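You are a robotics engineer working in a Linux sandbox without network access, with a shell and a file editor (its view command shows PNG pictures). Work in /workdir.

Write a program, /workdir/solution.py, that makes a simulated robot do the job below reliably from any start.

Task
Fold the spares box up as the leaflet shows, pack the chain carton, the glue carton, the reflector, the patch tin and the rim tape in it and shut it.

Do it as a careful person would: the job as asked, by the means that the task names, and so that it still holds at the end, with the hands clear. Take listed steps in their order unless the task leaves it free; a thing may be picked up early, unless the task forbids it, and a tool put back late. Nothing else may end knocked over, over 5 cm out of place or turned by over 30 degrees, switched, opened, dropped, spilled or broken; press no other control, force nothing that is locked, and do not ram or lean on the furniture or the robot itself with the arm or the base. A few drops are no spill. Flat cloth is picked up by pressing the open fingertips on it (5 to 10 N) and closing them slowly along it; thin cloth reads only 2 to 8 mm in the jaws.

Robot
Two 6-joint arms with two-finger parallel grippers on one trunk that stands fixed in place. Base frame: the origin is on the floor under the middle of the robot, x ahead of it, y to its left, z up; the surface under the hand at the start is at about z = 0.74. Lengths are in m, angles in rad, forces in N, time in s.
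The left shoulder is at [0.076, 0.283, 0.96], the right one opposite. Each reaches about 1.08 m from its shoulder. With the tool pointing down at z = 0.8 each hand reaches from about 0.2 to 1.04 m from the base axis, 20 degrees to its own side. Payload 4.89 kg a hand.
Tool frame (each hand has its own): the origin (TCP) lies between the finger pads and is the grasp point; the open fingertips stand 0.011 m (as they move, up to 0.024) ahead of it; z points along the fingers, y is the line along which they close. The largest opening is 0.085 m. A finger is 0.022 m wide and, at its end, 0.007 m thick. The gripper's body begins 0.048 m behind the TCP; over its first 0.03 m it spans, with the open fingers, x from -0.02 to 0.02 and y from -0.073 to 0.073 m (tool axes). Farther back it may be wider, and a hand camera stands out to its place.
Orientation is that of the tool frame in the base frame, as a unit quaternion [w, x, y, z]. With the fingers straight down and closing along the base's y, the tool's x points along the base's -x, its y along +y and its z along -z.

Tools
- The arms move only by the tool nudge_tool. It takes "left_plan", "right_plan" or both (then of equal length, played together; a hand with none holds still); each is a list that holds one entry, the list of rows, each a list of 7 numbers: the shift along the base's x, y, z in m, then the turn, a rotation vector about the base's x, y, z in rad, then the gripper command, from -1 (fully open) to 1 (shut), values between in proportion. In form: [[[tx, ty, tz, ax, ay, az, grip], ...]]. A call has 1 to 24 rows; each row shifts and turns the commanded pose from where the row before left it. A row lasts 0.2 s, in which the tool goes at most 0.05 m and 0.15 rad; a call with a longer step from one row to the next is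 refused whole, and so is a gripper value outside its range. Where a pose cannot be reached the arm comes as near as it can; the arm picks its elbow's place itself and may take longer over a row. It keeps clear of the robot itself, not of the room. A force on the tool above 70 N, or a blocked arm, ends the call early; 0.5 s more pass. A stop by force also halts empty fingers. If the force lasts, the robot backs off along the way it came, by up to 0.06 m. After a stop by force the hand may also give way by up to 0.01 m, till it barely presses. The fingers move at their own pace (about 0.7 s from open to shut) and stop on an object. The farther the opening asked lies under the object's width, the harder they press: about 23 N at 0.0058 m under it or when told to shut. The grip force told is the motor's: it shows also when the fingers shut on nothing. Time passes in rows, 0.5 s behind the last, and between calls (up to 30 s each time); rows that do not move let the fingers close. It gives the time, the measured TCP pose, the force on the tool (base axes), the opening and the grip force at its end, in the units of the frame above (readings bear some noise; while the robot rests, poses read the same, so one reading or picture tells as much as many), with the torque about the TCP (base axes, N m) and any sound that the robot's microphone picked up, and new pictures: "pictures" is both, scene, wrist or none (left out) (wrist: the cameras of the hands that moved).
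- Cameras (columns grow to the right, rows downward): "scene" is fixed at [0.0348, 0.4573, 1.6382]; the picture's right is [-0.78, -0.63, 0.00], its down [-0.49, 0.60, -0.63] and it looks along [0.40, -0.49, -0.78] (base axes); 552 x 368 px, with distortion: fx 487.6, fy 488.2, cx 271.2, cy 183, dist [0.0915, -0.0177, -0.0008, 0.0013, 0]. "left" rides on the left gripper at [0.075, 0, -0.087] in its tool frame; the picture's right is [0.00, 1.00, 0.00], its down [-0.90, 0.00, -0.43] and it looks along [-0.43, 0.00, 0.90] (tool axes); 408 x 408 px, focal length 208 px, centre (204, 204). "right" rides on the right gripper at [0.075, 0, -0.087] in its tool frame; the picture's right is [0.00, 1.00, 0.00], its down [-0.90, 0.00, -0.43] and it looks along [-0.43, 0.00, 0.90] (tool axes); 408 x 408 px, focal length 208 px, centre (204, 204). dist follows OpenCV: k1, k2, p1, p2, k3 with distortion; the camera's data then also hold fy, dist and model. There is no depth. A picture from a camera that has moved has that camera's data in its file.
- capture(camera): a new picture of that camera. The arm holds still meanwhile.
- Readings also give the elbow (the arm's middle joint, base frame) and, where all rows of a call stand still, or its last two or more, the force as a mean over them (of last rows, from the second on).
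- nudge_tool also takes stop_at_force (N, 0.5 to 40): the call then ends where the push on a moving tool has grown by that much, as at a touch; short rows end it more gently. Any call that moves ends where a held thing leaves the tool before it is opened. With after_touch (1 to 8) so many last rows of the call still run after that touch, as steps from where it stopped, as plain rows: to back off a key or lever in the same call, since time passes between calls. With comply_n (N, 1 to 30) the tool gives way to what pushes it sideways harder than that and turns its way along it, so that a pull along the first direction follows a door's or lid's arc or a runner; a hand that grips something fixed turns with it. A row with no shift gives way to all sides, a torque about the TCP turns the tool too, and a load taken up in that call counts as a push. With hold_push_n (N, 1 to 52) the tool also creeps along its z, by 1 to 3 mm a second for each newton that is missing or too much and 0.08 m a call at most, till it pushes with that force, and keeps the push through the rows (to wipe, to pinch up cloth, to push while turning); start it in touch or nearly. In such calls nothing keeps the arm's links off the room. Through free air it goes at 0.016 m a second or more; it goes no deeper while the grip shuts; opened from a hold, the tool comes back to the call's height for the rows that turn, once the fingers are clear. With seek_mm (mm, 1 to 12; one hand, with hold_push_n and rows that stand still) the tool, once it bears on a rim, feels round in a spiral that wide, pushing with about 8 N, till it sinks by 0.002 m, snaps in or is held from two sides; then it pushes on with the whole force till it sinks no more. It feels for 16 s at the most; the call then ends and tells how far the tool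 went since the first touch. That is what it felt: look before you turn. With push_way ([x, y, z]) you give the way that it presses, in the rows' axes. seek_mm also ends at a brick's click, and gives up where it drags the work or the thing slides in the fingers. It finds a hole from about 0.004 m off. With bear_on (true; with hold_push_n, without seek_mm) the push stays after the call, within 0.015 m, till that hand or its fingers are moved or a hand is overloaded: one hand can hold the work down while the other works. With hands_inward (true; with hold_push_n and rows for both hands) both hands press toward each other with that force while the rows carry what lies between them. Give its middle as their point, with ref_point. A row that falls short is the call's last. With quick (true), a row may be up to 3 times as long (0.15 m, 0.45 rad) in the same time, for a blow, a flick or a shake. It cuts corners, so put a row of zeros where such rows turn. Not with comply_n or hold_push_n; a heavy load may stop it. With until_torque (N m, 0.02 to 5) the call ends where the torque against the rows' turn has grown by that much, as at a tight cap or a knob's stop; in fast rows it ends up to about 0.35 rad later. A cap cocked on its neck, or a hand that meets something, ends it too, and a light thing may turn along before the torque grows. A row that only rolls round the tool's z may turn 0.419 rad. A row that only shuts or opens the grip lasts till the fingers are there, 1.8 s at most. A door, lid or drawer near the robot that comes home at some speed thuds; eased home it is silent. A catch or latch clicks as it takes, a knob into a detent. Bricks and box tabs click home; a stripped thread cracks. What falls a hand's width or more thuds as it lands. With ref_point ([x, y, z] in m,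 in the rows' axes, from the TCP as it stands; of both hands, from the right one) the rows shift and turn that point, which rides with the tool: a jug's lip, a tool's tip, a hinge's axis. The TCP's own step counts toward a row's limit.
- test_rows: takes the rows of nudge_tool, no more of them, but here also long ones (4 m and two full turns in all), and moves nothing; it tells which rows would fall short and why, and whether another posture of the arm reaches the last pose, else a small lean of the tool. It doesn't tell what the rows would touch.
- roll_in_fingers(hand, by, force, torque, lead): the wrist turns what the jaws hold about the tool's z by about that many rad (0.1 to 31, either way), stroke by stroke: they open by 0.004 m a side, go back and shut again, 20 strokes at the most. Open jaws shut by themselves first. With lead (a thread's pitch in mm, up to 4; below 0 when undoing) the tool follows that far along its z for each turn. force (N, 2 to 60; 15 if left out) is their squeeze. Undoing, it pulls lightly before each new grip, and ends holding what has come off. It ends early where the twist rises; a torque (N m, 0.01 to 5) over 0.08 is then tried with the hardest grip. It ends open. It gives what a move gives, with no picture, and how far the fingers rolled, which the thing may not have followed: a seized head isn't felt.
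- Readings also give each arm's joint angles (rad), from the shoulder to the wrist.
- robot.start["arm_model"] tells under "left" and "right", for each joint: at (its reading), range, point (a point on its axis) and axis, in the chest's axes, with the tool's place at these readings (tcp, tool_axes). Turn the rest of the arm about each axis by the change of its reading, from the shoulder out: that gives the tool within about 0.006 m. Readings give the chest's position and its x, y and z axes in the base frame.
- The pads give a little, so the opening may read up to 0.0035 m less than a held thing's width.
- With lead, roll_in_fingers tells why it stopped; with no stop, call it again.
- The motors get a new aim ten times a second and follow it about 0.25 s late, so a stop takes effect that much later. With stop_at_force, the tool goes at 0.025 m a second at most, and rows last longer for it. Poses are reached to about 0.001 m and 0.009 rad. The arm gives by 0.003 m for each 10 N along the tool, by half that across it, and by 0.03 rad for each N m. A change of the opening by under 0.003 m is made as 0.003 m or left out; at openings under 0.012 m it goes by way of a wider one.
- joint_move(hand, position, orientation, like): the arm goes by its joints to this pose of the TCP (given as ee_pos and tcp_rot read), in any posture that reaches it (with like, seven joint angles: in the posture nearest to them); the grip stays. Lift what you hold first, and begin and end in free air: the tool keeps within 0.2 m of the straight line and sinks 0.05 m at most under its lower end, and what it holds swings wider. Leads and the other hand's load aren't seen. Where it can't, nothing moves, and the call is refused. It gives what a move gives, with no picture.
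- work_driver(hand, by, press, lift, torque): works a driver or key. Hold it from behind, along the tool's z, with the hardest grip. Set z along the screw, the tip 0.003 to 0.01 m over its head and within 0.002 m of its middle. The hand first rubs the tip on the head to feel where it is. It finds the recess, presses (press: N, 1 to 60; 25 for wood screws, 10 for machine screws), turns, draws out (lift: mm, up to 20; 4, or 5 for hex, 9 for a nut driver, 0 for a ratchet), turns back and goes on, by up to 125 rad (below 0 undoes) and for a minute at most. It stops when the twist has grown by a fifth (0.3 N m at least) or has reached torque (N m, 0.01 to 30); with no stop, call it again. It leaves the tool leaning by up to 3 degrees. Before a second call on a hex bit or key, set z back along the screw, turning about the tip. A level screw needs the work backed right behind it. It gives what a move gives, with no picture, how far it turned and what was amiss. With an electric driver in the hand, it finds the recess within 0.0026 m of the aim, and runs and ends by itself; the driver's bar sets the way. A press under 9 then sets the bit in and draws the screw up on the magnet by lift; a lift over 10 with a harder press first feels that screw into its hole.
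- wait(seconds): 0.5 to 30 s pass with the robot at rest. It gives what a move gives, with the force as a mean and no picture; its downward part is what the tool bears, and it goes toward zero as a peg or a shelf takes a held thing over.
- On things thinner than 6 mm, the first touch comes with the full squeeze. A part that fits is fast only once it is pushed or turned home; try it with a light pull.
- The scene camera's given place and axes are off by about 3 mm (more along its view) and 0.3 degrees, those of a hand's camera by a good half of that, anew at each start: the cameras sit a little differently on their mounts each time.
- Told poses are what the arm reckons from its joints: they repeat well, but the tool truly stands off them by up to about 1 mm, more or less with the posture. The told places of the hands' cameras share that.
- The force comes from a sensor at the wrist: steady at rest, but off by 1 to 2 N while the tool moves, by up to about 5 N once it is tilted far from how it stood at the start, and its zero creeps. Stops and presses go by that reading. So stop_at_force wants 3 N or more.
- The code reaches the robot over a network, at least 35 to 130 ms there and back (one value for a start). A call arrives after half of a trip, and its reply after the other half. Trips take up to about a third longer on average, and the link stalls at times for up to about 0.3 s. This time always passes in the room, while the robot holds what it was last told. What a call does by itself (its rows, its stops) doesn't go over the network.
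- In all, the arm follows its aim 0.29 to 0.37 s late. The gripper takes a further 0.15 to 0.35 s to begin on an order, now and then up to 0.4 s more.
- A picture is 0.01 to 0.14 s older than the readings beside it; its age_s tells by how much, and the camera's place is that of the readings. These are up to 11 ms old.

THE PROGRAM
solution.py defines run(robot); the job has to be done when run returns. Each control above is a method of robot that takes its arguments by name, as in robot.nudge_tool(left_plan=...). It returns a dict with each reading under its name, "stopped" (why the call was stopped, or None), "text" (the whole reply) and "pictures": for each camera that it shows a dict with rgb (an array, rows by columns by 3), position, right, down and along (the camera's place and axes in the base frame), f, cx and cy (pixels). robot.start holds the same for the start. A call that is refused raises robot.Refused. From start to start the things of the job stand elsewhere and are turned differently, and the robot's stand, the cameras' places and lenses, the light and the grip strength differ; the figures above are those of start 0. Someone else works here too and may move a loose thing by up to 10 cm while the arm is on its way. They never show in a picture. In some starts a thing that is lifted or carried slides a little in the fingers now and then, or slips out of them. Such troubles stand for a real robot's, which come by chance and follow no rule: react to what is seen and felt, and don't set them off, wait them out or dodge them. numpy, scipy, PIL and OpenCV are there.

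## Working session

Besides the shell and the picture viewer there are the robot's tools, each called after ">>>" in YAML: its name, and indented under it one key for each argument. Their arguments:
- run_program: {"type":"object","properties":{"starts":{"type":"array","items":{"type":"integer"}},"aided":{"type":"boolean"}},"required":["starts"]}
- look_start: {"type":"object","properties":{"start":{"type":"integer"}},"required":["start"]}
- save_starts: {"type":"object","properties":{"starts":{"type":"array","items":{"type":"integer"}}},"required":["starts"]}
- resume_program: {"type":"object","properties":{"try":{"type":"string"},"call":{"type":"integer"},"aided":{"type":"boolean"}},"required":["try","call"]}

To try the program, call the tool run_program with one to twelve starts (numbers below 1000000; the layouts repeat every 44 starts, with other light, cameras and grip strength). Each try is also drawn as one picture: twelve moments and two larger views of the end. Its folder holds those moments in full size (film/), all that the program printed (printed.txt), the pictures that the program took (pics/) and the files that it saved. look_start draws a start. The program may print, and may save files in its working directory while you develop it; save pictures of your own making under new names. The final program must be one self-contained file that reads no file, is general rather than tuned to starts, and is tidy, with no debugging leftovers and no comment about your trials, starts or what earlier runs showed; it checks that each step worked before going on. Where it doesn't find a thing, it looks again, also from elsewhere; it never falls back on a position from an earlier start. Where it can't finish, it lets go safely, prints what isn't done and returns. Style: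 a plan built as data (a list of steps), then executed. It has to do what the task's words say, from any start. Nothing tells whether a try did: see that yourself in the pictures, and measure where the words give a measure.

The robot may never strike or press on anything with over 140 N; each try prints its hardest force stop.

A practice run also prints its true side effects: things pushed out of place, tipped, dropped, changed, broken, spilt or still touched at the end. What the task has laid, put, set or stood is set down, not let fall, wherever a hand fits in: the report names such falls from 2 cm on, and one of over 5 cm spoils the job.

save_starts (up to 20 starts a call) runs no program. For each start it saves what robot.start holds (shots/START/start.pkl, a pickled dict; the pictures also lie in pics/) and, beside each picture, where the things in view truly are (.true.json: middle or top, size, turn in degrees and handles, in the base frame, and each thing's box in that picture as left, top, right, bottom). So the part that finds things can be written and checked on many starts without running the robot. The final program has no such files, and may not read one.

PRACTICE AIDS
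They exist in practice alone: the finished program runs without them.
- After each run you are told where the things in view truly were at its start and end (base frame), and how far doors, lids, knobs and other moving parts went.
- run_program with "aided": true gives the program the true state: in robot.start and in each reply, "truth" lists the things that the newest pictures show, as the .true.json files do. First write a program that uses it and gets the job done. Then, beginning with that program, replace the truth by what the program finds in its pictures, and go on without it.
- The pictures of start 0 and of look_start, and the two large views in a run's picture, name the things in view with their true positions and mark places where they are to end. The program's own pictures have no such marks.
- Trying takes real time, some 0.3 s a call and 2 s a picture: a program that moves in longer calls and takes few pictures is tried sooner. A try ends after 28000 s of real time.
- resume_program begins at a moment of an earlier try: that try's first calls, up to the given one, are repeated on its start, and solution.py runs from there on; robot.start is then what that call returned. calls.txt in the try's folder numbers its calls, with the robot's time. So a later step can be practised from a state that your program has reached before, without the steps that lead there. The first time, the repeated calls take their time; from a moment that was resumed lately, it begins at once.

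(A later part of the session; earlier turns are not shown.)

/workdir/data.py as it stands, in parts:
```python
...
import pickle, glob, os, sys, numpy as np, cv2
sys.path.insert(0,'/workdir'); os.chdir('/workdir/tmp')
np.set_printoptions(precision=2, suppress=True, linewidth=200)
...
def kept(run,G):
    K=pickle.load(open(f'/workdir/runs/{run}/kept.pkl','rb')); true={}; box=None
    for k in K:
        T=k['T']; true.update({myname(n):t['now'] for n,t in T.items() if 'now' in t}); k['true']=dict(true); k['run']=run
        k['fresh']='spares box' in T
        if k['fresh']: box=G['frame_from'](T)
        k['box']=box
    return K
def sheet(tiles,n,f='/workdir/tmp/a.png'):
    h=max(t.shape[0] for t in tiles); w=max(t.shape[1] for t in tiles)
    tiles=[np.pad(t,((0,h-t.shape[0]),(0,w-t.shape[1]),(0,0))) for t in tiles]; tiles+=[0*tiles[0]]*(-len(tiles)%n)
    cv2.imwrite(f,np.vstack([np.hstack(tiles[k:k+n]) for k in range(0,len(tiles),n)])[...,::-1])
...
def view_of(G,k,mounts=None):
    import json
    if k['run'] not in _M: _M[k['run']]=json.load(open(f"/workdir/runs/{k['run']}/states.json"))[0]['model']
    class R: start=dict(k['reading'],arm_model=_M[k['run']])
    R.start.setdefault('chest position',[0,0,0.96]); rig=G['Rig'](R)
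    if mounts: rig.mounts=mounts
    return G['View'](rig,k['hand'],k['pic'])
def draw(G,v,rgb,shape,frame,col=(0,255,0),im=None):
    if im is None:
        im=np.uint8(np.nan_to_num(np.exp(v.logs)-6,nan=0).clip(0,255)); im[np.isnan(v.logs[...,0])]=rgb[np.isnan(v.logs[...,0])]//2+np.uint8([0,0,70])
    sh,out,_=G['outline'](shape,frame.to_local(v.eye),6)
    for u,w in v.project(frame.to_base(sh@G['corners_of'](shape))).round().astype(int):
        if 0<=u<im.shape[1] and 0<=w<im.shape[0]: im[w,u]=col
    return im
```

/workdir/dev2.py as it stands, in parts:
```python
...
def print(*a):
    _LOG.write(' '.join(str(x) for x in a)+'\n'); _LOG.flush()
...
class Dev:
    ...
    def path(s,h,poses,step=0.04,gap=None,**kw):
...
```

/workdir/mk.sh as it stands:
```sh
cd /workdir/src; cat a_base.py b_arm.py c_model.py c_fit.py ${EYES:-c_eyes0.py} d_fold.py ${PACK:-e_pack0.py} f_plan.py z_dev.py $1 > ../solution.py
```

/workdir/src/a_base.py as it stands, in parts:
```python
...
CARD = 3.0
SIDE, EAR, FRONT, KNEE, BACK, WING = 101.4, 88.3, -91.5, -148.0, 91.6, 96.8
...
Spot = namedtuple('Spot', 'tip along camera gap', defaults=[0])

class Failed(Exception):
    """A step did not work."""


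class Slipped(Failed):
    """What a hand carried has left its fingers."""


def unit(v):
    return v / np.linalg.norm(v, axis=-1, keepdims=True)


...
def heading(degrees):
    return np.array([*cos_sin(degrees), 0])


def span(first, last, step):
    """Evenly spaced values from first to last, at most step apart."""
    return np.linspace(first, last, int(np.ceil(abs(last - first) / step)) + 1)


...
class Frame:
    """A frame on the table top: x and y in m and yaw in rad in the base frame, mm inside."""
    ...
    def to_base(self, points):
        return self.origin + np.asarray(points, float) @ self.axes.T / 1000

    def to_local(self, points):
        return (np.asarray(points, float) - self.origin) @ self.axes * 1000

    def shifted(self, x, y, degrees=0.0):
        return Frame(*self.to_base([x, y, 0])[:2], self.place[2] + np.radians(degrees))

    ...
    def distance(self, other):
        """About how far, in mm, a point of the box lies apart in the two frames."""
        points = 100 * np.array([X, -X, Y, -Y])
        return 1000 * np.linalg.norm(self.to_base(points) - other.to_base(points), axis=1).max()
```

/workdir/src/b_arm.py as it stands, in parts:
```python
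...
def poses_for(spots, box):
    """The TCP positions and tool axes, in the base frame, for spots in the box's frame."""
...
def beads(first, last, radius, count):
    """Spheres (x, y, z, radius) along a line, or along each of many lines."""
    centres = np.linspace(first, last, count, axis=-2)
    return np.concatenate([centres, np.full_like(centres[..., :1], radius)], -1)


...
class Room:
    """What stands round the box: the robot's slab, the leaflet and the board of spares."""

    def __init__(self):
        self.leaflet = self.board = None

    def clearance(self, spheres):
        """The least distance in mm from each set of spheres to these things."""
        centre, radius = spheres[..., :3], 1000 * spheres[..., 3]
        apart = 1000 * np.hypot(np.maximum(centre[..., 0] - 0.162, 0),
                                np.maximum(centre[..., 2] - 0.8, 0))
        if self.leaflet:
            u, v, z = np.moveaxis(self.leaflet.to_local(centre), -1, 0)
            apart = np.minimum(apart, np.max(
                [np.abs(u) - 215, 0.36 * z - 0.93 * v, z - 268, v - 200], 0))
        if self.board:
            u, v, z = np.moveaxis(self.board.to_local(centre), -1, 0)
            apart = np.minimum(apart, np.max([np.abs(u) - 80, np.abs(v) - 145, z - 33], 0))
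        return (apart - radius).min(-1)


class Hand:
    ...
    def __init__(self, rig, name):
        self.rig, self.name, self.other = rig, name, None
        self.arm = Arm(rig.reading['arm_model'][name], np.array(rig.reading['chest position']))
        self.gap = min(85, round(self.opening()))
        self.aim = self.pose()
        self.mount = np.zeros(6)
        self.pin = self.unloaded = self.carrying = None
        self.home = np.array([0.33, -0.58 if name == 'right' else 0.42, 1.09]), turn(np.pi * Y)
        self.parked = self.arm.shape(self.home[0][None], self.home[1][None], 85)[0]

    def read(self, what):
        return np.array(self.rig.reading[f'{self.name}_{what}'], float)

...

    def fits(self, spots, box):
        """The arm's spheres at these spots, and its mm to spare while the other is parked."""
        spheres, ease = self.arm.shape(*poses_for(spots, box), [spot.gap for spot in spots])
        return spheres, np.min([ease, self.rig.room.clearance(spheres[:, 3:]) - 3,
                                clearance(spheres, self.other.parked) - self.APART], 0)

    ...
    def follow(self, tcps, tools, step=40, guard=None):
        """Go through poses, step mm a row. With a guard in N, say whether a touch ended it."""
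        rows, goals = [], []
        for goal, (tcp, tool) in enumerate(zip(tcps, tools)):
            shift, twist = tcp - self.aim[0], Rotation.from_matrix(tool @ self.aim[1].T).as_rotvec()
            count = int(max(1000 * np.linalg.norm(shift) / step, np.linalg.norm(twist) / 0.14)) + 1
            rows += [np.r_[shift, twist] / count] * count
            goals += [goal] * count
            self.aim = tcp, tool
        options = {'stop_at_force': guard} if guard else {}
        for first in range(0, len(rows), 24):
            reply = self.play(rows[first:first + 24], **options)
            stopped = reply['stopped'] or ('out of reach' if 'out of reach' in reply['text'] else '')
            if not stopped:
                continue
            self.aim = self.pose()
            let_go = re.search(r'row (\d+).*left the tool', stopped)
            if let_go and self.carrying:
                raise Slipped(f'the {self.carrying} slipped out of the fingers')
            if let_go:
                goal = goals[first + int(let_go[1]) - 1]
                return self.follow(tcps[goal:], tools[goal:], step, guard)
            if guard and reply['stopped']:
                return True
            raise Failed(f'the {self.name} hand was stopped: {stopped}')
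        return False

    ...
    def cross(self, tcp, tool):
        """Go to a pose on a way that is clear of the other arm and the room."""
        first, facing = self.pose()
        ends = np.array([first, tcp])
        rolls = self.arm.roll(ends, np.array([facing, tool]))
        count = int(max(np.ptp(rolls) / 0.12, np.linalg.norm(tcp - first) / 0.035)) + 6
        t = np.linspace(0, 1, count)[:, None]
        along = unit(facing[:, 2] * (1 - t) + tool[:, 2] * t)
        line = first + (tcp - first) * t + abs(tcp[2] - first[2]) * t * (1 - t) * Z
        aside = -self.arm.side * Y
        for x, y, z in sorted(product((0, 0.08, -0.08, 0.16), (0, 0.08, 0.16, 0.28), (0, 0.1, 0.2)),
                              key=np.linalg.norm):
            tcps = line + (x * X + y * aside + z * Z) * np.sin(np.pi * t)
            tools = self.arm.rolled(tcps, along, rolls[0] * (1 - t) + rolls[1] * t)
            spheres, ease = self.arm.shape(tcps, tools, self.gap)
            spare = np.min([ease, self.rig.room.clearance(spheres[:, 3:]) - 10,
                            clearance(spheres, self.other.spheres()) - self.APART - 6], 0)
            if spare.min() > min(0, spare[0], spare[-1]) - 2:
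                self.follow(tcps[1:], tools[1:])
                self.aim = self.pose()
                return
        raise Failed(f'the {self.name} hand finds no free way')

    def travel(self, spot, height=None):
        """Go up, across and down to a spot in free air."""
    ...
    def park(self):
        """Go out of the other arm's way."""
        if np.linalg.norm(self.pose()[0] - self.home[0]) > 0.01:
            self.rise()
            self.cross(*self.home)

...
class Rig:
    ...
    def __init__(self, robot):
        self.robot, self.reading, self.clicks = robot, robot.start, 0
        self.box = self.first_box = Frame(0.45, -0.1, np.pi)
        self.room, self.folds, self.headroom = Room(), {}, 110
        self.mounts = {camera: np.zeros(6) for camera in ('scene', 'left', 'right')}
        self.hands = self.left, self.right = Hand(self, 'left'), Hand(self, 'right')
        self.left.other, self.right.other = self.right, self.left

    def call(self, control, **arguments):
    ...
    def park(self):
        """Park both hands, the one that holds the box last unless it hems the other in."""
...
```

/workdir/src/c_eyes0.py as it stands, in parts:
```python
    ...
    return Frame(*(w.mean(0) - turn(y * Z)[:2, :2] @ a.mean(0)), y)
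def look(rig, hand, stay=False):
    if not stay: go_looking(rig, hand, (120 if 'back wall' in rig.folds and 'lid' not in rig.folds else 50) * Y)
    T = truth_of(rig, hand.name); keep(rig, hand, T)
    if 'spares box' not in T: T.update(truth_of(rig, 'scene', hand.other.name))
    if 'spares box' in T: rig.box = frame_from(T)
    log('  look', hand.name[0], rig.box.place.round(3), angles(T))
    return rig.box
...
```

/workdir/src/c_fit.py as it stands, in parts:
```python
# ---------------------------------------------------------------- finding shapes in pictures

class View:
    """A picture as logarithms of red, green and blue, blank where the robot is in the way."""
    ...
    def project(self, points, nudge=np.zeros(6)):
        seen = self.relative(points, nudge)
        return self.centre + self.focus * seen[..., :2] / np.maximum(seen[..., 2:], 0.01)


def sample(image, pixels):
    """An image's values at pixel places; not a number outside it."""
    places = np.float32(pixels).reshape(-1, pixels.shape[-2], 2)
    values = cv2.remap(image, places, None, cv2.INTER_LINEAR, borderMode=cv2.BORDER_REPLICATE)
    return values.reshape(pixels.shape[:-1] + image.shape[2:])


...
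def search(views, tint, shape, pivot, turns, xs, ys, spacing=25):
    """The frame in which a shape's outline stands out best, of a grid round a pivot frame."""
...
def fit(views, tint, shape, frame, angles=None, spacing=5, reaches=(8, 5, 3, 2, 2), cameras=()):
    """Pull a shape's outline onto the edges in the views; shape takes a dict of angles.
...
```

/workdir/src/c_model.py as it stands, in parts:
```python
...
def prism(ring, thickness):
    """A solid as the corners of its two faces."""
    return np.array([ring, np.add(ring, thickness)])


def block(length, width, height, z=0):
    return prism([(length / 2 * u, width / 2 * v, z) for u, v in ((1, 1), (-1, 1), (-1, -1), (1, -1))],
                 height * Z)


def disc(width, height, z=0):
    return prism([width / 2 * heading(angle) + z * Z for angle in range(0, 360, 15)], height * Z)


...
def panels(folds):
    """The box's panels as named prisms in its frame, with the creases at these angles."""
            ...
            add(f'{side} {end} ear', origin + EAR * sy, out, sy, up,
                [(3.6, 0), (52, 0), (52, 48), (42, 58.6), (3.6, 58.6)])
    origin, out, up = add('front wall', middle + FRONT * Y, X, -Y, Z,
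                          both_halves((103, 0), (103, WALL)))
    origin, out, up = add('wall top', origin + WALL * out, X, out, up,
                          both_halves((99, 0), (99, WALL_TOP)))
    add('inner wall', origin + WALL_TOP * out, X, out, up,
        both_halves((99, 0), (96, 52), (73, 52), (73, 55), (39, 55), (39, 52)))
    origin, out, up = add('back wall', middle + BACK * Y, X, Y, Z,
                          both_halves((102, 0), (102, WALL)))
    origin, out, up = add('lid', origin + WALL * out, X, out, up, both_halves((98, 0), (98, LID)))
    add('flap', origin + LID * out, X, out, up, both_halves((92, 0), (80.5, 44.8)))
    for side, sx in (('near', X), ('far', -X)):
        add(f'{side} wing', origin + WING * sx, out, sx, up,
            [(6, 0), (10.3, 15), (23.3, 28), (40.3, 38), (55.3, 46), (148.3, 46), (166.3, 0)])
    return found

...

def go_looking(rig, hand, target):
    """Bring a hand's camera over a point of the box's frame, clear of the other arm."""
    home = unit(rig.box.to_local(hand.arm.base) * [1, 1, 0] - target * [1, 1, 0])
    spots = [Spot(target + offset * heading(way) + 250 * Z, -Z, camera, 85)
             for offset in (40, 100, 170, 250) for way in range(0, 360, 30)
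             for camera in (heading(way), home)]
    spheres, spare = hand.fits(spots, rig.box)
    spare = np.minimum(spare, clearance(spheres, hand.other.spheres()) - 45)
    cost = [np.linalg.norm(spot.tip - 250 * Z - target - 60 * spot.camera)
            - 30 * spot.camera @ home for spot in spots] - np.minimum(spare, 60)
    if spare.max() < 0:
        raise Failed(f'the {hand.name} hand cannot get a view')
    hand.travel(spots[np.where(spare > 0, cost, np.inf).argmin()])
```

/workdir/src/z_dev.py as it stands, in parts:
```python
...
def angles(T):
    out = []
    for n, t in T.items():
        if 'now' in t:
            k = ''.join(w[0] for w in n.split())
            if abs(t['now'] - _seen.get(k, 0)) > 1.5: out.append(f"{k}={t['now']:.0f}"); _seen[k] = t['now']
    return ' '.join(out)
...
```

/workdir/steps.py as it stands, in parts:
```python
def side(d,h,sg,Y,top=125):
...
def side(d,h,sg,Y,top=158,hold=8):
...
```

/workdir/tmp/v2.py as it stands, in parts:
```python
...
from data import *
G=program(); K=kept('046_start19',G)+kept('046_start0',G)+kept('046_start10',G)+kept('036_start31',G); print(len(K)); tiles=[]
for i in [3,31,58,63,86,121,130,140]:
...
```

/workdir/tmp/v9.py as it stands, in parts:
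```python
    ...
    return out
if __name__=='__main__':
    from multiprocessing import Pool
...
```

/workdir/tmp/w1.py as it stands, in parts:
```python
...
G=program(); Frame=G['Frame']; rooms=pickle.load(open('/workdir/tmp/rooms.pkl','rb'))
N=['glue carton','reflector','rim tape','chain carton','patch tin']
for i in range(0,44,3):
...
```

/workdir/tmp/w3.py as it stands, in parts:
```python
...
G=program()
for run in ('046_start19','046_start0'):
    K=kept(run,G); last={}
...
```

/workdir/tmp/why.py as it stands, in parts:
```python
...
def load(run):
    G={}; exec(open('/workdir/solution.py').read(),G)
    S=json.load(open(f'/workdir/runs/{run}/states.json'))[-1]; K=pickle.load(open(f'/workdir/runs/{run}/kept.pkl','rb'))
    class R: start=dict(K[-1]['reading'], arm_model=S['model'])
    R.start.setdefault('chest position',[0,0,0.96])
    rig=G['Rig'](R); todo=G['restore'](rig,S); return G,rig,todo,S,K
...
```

```bash
cd /workdir && cp -r src src_046 && python3 - <<'E'
import re
def sub(f,a,b,n=1):
    s=open(f).read(); assert s.count(a)>=1,(f,a); open(f,'w').write(s.replace(a,b) if n==0 else s.replace(a,b,n))
# ---- base
sub('src/a_base.py','''class Failed(Exception):
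    """A step did not work."""


class Slipped(Failed):
    """What a hand carried has left its fingers."""
''','''class Failed(Exception):
    """The job cannot go on."""


class Missed(Failed):
    """A step did not work, but may be tried again."""
''')
# ---- arm
sub('src/b_arm.py','''    """What stands round the box: the robot's slab, the leaflet and the board of spares."""

    def __init__(self):
        self.leaflet = self.board = None

    def clearance(self, spheres):
''','''    """What stands round the box: the robot's slab, the leaflet, the board of spares, and the
    rack beside the table, whose frame lies at its near left corner."""

    def __init__(self):
        self.table = self.leaflet = self.board = None

    def clearance(self, spheres, board=True):
''')
sub('src/b_arm.py','''        if self.leaflet:
            u, v, z = np.moveaxis(self.leaflet.to_local(centre), -1, 0)
            apart = np.minimum(apart, np.max(
                [np.abs(u) - 215, 0.36 * z - 0.93 * v, z - 268, v - 200], 0))
        if self.board:
''','''        if self.table:
            u, v, z = np.moveaxis(self.table.to_local(centre), -1, 0)
            apart = np.minimum(apart, np.hypot(np.maximum(390 - u, 0), np.maximum(15 - v, 0)))
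        if self.leaflet:
            u, v, z = np.moveaxis(self.leaflet.to_local(centre), -1, 0)
            apart = np.minimum(apart, np.max(
                [np.abs(u) - 215, 0.42 * z - 0.907 * v, z - 268, v - 200], 0))
        if self.board and board:
''')
sub('src/b_arm.py','''        self.mount = np.zeros(6)
''','')
sub('src/b_arm.py','''    def fits(self, spots, box):
        """The arm's spheres at these spots, and its mm to spare while the other is parked."""
        spheres, ease = self.arm.shape(*poses_for(spots, box), [spot.gap for spot in spots])
        return spheres, np.min([ease, self.rig.room.clearance(spheres[:, 3:]) - 3,
''','''    def fits(self, spots, box, board=True):
        """The arm's spheres at these spots, and its mm to spare while the other is parked."""
        spheres, ease = self.arm.shape(*poses_for(spots, box), [spot.gap for spot in spots])
        return spheres, np.min([ease, self.rig.room.clearance(spheres[:, 3:], board) - 3,
''')
sub('src/b_arm.py',"raise Slipped(f'the","raise Missed(f'the")
sub('src/b_arm.py','''            spare = np.min([ease, self.rig.room.clearance(spheres[:, 3:]) - 10,
                            clearance(spheres, self.other.spheres()) - self.APART - 6], 0)
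            if spare.min() > min(0, spare[0], spare[-1]) - 2:
''','''            if self.carrying:
                end = 0.03 * tools[:, :, 0]
                spheres = np.concatenate([spheres, beads(tcps - end, tcps + end, 0.024, 3)], 1)
            spare = np.array([ease, self.rig.room.clearance(spheres[:, 3:]) - 10,
                              clearance(spheres, self.other.spheres()) - self.APART - 6])
            if (spare.min(1) > np.minimum(0, spare[:, [0, -1]].min(1)) - 2).all():
''')
sub('src/b_arm.py','''        self.box = self.first_box = Frame(0.45, -0.1, np.pi)
        self.room, self.folds, self.headroom = Room(), {}, 110
''','''        self.box, self.room = Frame(0.55, -0.15, np.pi), Room()
        self.folds, self.spares, self.headroom = {}, {}, 110
''')
# ---- model: go_looking moves to the eyes
s=open('src/c_model.py').read(); open('src/c_model.py','w').write(s[:s.index('def go_looking')])
sub('src/c_fit.py','''        return self.centre + self.focus * seen[..., :2] / np.maximum(seen[..., 2:], 0.01)
''','''        return self.centre + self.focus * seen[..., :2] / np.maximum(seen[..., 2:], 0.01)

    def hide(self, shape, frame):
        """Blank out a thing that is known, so that it is not taken for another."""
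        for solid in shape.values():
            pixels = self.project(frame.to_base(solid.reshape(-1, 3)))
            cv2.fillConvexPoly(self.logs, cv2.convexHull(np.int32(pixels.round())), [np.nan] * 3)
''')
E
cat > src/c_eyes.py <<'E'
# ---------------------------------------------------------------- looking

Sought = namedtuple('Sought', 'name shape tint spacing least')

BLANK = Sought('blank', panels({}), card_tint, 6, 0.6)
TABLE_TOP = Sought('table', {'top': prism([(0, 0, 0), (0, -1400, 0), (300, 0, 0)], -Z)},
                   table_tint, 10, 0.3)
LEAFLET = Sought('leaflet', {'face': prism(
    [(-210, 0, 0), (210, 0, 0), (210, 141, 265), (-210, 141, 265)], Y)}, paper_tint, 10, 0.4)
BOARD = Sought('board', {'board': block(160, 290, 9)}, card_tint, 5, 0.5)


def snapshots(rig, *cameras):
    return [View(rig, camera, rig.call('capture', camera=camera)['pictures'][camera])
            for camera in cameras]


def locate(views, sought, *grid):
    """The frame of a thing, sought on a grid of places; None where it does not show well."""
    frame = search(views, sought.tint, sought.shape, *grid, 4 * sought.spacing)
    found = fit(views, sought.tint, lambda _: sought.shape, frame, spacing=sought.spacing)
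    return found.frame if found.share > sought.least and found.count > 35 else None


def go_looking(rig, hand, target, facing=None):
    """Bring a hand's camera over a point of the box's frame, if asked from a certain side."""
    home = unit(rig.box.to_local(hand.arm.base) * [1, 1, 0] - target * [1, 1, 0])
    liked = 30 * home if facing is None else 150 * facing
    spots = [Spot(target + offset * heading(way) + 250 * Z, -Z, camera,
                  hand.gap if hand.carrying else 85)
             for offset in (40, 100, 170, 250) for way in range(0, 360, 30)
             for camera in (heading(way), home)]
    spheres, spare = hand.fits(spots, rig.box)
    spare = np.minimum(spare, clearance(spheres, hand.other.spheres()) - 45)
    cost = [np.linalg.norm(spot.tip - 250 * Z - target - 60 * spot.camera) - spot.camera @ liked
            for spot in spots] - np.minimum(spare, 60)
    if spare.max() < 0:
        raise Failed(f'the {hand.name} hand cannot get a view')
    hand.travel(spots[np.where(spare > 0, cost, np.inf).argmin()])


def find(rig, views, sought, *grid):
    """Find a thing in the views; failing that, add views from high over the table."""
    frame = locate(views, sought, *grid)
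    for hand, place in ((rig.right, (0.35, -0.25)), (rig.left, (0.32, 0.1)),
                        (rig.right, (0.5, -0.2)), (rig.left, (0.45, 0.1))):
        if frame:
            break
        hand.cross(np.r_[place, hand.home[0][2]], hand.home[1])
        views = views[-2:] + snapshots(rig, hand.name)
        hand.park()
        frame = locate(views, sought, *grid)
    if not frame:
        raise Failed(f'the {sought.name} is nowhere to be seen')
    return frame


def look(rig, hand, stay=False, guesses=None):
    """Find the box anew, in the best of the guesses at its folds; return the fit."""
    def best_fit(views, frame):
        return max((fit(views, card_tint, panels, frame, folds) for folds in guesses or [rig.folds]),
                   key=lambda found: (2 * found.share - 1) * found.count)

    target = (120 if 'back wall' in rig.folds and 'lid' not in rig.folds else 50) * Y
    for facing in (None, -Y, X, Y):
        if facing is not None or not stay:
            go_looking(rig, hand, target, facing)
        views = snapshots(rig, hand.name)
        found = best_fit(views, rig.box)
        if found.share < 0.7 or found.count < 60:
            views += snapshots(rig, 'scene')
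            shifts = span(-128, 128, 8)
            frame = search(views, card_tint, panels(found.angles), rig.box, span(-36, 36, 3),
                           shifts, shifts)
            found = best_fit(views, frame)
        if found.share > 0.55 and found.count > 60:
            rig.box = found.frame
            return found
    raise Failed('the box is nowhere to be seen')


def has_moved(rig, hand, stay=False):
    """Look at the box and tell whether it lies elsewhere than was thought."""
    thought = rig.box
    return look(rig, hand, stay).frame.distance(thought) > 8


def calibrate(rig, hand):
    """Learn how a hand's camera sits on its mount, from views of the blank from two sides."""
    for _ in range(3):
        views = []
        for facing in (Y, -Y):
            go_looking(rig, hand, 70 * Y, facing)
            views += snapshots(rig, hand.name)
        found = fit(views, card_tint, panels, rig.box, cameras=[hand.name])
        if min(fit([view], card_tint, panels, found.frame, reaches=[2]).share for view in views) > 0.7:
            rig.box = found.frame
            return
        rig.mounts[hand.name][:] = 0
        look(rig, hand)
    raise Failed(f'the {hand.name} camera does not see the blank well')


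def survey(rig):
    """Find the blank and all that stands round it."""
    room = rig.room
    rig.park()
    views = snapshots(rig, 'scene', 'left', 'right')
    shifts = span(-360, 360, 10)
    rig.box = find(rig, views, BLANK, rig.box, span(-54, 54, 3), shifts, shifts)
    room.table = find(rig, views[1:], TABLE_TOP, Frame(*rig.box.place[:2], 0), span(-55, 55, 1),
                      span(-310, -90, 10), span(350, 850, 10))
    room.leaflet = find(rig, views, LEAFLET, room.table.shifted(400, -600, -90), span(-30, 30, 2),
                        span(-300, 300, 12), span(-180, 180, 12))
    for view in views:
        view.hide(BLANK.shape, rig.box)
        view.hide(LEAFLET.shape, room.leaflet)
    room.board = find(rig, views, BOARD, room.table.shifted(330, -220), span(-90, 87, 3),
                      shifts, shifts)
    for hand in (rig.right, rig.left):
        rig.park()
        calibrate(rig, hand)


E
cat > src/e_pack.py <<'E'


# ---------------------------------------------------------------- packing

class Spare(namedtuple('Spare', 'name length width height place camera mixes')):
    """A thing to pack, with its place in the box and the side for the camera there.

    Each mix weighs the red, green and blue of a pixel against those of the wood, and gives the
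    level from which on the pixel counts as part of the thing.
    """

    @property
    def is_round(self):
        return self.length == self.width

    def solid(self, z):
        if self.is_round:
            return {self.name: disc(self.width, self.height, z)}
        return {self.name: block(self.length, self.width, self.height, z)}

    def shape(self, z):
        """The part of the thing that has its colour, when it rests at that height."""
        top = z + self.height
        if self.name == 'reflector':
            return {'face': block(self.length - 3, self.width - 3, 0.1, top)}
        if self.name == 'rim tape':
            return {str(a): prism([radius * heading(angle) + top * Z for radius, angle in (
                (25, a), (25, a + 20), (14, a + 20), (14, a))], -0.1 * Z) for a in range(0, 360, 20)}
        return self.solid(z)

    def sought(self, rig, z):
        grid = np.array(list(product(span(-75, 75, 10), span(-140, 140, 10), [6])))
        wood = np.vstack([rig.room.board.to_base(grid), rig.box.to_base(grid + 140 * Y)])
        mixes = np.float32(self.mixes)

        def tint(view):
            logs = view.logs - np.nanmedian(sample(view.logs, view.project(wood)), 0)
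            return np.clip((logs @ mixes[:, :3].T - mixes[:, 3]).max(-1), 0, mixes[:, 4].max())

        return Sought(self.name, self.shape(z), tint, 2, 0.6)


PALE = (-1, 1, 0, 0.05, 0.16)
SPARES = [
    Spare('glue carton', 86, 26, 20, (-43, 10), X,
          [PALE, (0, 1, -1, 0.08, 0.16), (0, 0.5, 0, 0.08, 0.16)]),
    Spare('reflector', 64, 36, 18, (-42, -41), Y, [(0, 0, 0.25, 0, 0.16)]),
    Spare('rim tape', 50, 50, 17, (-38, 54), Y,
          [(0.8, 0, 0, -0.1, 0.4), (0.9, -0.3, -0.3, -0.08, 0.4)]),
    Spare('chain carton', 90, 46, 22, (40, -26), Y, [PALE]),
    Spare('patch tin', 52, 52, 19, (38, 52), Y, [(1, -2, 1, 0.35, 0.16), (0, 0, 0.4, 0.12, 0.16)]),
]


def ground_at(rig, frame):
    """The height of what lies under a place: the board, the box's floor or the table."""
    if (np.abs(rig.room.board.to_local(frame.origin)[:2]) < [80, 145]).all():
        return 9
    return CARD if (np.abs(rig.box.to_local(frame.origin)[:2]) < [SIDE, BACK]).all() else 0


def spot_spare(rig, views, spare, near, reach):
    """The frame of a spare within so many mm of a place, or None."""
    turns = [0] if spare.is_round else span(-90, 84, 6)
    for reach in (reach, 8):
        shifts = span(-reach, reach, 4)
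        near = near and locate(views, spare.sought(rig, ground_at(rig, near)), near, turns,
                               shifts, shifts)
    return near
E
sed -i 's/c_eyes0.py/c_eyes.py/; s/e_pack0.py/e_pack.py/' mk.sh
cat > tmp/w4.py <<'E'
import sys,time; sys.path.insert(0,'/workdir')
from data import *
src=''.join(open('/workdir/src/'+f).read() for f in 'a_base.py b_arm.py c_model.py c_fit.py c_eyes.py e_pack.py'.split())
G={}; exec(src,G); s0=open('/workdir/src_046/c_eyes0.py').read(); exec(s0[:s0.index('def look')],G); globals().update({k:G[k] for k in 'Frame fit card_tint panels span Y X Z'.split()})
import json
def setup(run):
    K=kept(run,G); mounts={c:np.zeros(6) for c in('scene','left','right')}
    V=[view_of(G,k,mounts) for k in K[1:5]]; fit(V,card_tint,panels,K[1]['box'],cameras=('left','right'))
    return K,mounts,json.load(open(f'/workdir/runs/{run}/states.json'))
if __name__=='__main__':
  tiles=[]
  for run in ('046_start19','046_start0','046_start10'):
    K,mounts,S=setup(run); P=[k for k in K if k['step'].startswith('pack')]
    class rig: room=G['Room'](); box=None
    rig.room.board=Frame(*S[0]['board'])
    for sp in G['SPARES']:
        ks=[k for k in P if sp.name in k['step']][-3:]
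        if len(ks)<3: continue
        out=[]
        for j,k in enumerate(ks):
            v=view_of(G,k,mounts); rig.box=k['box']; t=k['T'].get(sp.name)
            if not t: out.append('-'); continue
            F=Frame(*t['centre'][:2],np.radians(t['yaw'])); z=1000*(t['centre'][2]-0.74)-sp.height/2; so=sp.sought(rig,z)
            f=G['search']([v],so.tint,so.shape,F.shifted(3,-5),[0] if sp.is_round else span(-90,84,6),*[span(-(120,40,20)[j],(120,40,20)[j],4)]*2,8)
            r=fit([v],so.tint,lambda a:so.shape,f,spacing=2,reaches=(8,5,3,2,2) if j<2 else (10,6,4,4))
            out.append(f"{F.to_local(r.frame.origin)[:2].round(1)} {r.share:.2f}/{r.count}")
            if j==2:
                b=fit([v],card_tint,panels,k['box'].shifted(3,3,1),k['folds']); out.append(f"box {k['box'].to_local(b.frame.origin)[:2].round(1)} {b.share:.2f}/{b.count}")
            if run=='046_start0' and j: tiles.append(cv2.resize(draw(G,v,k['pic']['rgb'],so.shape,r.frame),(300,300),interpolation=cv2.INTER_AREA))
        print(run[4:],sp.name[:5],*out,sep=' | ')
  sheet(tiles[::2]+tiles[1::2],5)
E
python3 tmp/w4.py
```

```text
start19 | glue  | [-1.6  2.4] 0.96/134 | [-1.3  3.1] 0.73/176 | [-1.   2.2] 0.99/86 | box [ 1.7 -3. ] 0.98/178
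start19 | refle | [-1.1  0.6] 0.94/204 | [0.1 3. ] 0.47/218 | [-1.4  0. ] 0.52/157 | box [-1.4 -1.5] 0.90/163
start19 | rim t | [-2.1  1.3] 0.85/272 | [-3.7  2. ] 0.69/280 | [-5.7  0.9] 0.45/290 | box [-2.5 -6.1] 0.95/91
start19 | chain | [-0.1  2.8] 0.95/144 | [0.6 2.4] 0.89/167 | [-0.9  2.4] 0.88/116 | box [ 0.2 -1.6] 0.96/169
start19 | patch | [1.  1.3] 0.93/145 | [-0.8  1.9] 0.77/146 | [-5.1  5.5] 0.26/126 | box [-0.7 -3.8] 0.93/85
start0 | glue  | [ 1.4 -1. ] 0.94/136 | [1.4 0.5] 0.81/176 | [ 0.  -1.2] 0.97/90 | box [-0.  -2.2] 0.96/187
start0 | refle | [ 0.8 -1. ] 0.94/204 | [-0.2  0.5] 0.47/218 | [-1.1 -2. ] 0.52/159 | box [ 0.2 -0.4] 0.96/160
start0 | rim t | [ 0.1 -0.6] 0.81/268 | [ 2.6 -1. ] 0.62/285 | [3.1 0.7] 0.50/284 | box [-0.5 -1.8] 0.99/93
start0 | chain | [0.2 3.2] 0.90/176 | [-0.8 -0.7] 0.95/172 | [-1.  17.3] 0.55/186 | box [ 1.  -0.7] 0.96/171
start0 | patch | [-0.9 -1. ] 1.00/146 | [-0.1 -1. ] 0.86/146 | [ 7.  -4.3] 0.29/130 | box [ 0.5 -2.1] 0.97/89
```

View /workdir/tmp/a.png

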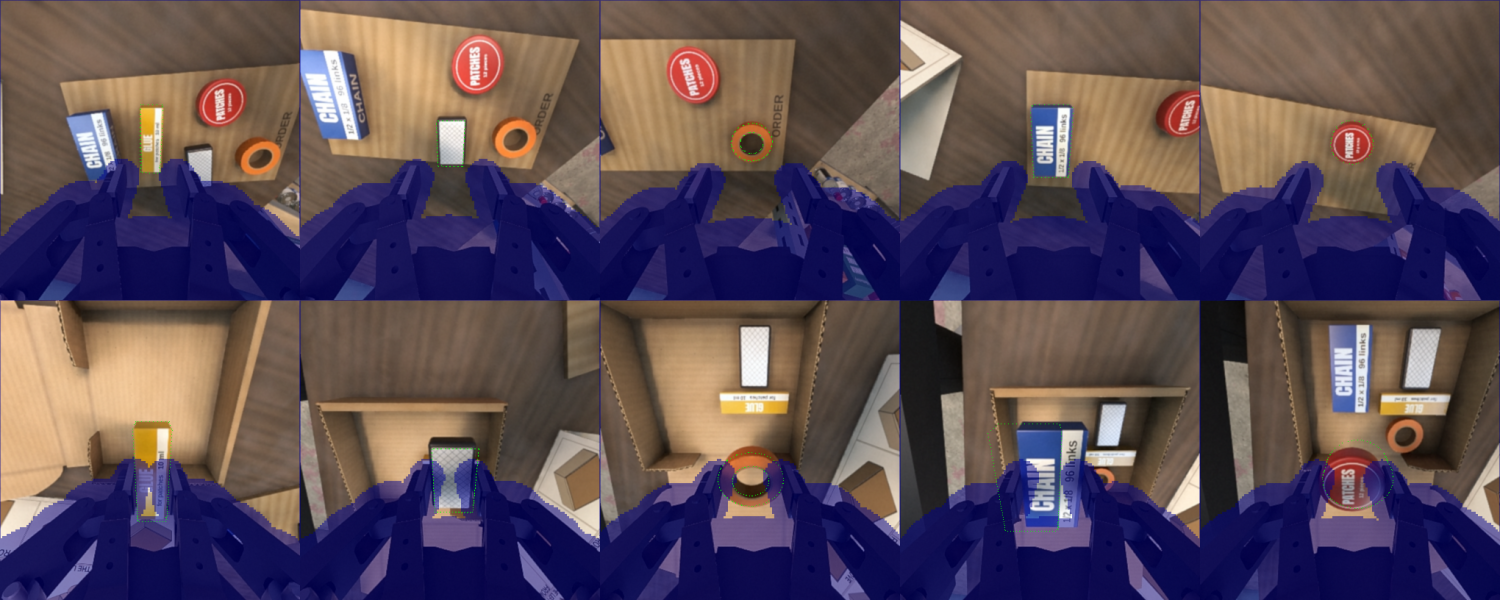

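```bash
cd /workdir && cat > tmp/w5.py <<'E'
exec(open('/workdir/tmp/w4.py').read().split("if __name__")[0])
block,prism,heading=G['block'],G['prism'],G['heading']
for run in ('046_start19','046_start0'):
    K,mounts,S=setup(run); P=[k for k in K if k['step'].startswith('pack')]
    class rig: room=G['Room'](); box=None
    rig.room.board=Frame(*S[0]['board'])
    for sp in G['SPARES']:
        k=[k for k in P if sp.name in k['step']][-2]; v=view_of(G,k,mounts); rig.box=k['box']; t=k['T'][sp.name]; F=Frame(*t['centre'][:2],np.radians(t['yaw'])); so=sp.sought(rig,9)
        top=9+sp.height
        sh={'reflector':lambda a:{'f':block(a['l'],a['w'],0.1,top)},'rim tape':lambda d:{str(a): prism([r/2*heading(b)+top*Z for r,b in ((d['l'],a),(d['l'],a+20),(d['w'],a+20),(d['w'],a))],-0.1*Z) for a in range(0,360,20)},
            'patch tin':lambda a:{'f':G['disc'](a['l'],a['w'],9)}}.get(sp.name,lambda a:{'f':block(a['l'],a['w'],sp.height,9)})
        a0={'reflector':(61,33),'rim tape':(50,28),'patch tin':(52,19)}.get(sp.name,(sp.length,sp.width))
        r=fit([v],so.tint,sh,F,dict(zip('lw',a0)),spacing=2); print(sp.name,{n:round(a,1) for n,a in r.angles.items()},F.to_local(r.frame.origin)[:2].round(1),round(r.share,2))
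E
python3 tmp/w5.py | sed 's/np.float64//g'
```

```text
glue carton {'l': (85.6), 'w': (28.1)} [-1.4  2.9] 0.8
reflector {'l': (57.5), 'w': (29.8)} [-1.5  1.5] 1.0
rim tape {'l': (49.8), 'w': (32.7)} [-2.2  1.6] 0.85
chain carton {'l': (89.2), 'w': (46.6)} [0.3 2.1] 0.93
patch tin {'l': (54.7), 'w': (10.2)} [2.5 2.1] 1.0
glue carton {'l': (85.0), 'w': (28.2)} [ 1.8 -1.1] 0.95
reflector {'l': (57.7), 'w': (29.6)} [ 1.3 -1.2] 1.0
rim tape {'l': (50.2), 'w': (32.2)} [ 1.2 -0.7] 0.83
chain carton {'l': (88.9), 'w': (46.4)} [-0.3 -0.7] 0.97
patch tin {'l': (54.3), 'w': (11.0)} [-3.  -1.1] 0.99
```

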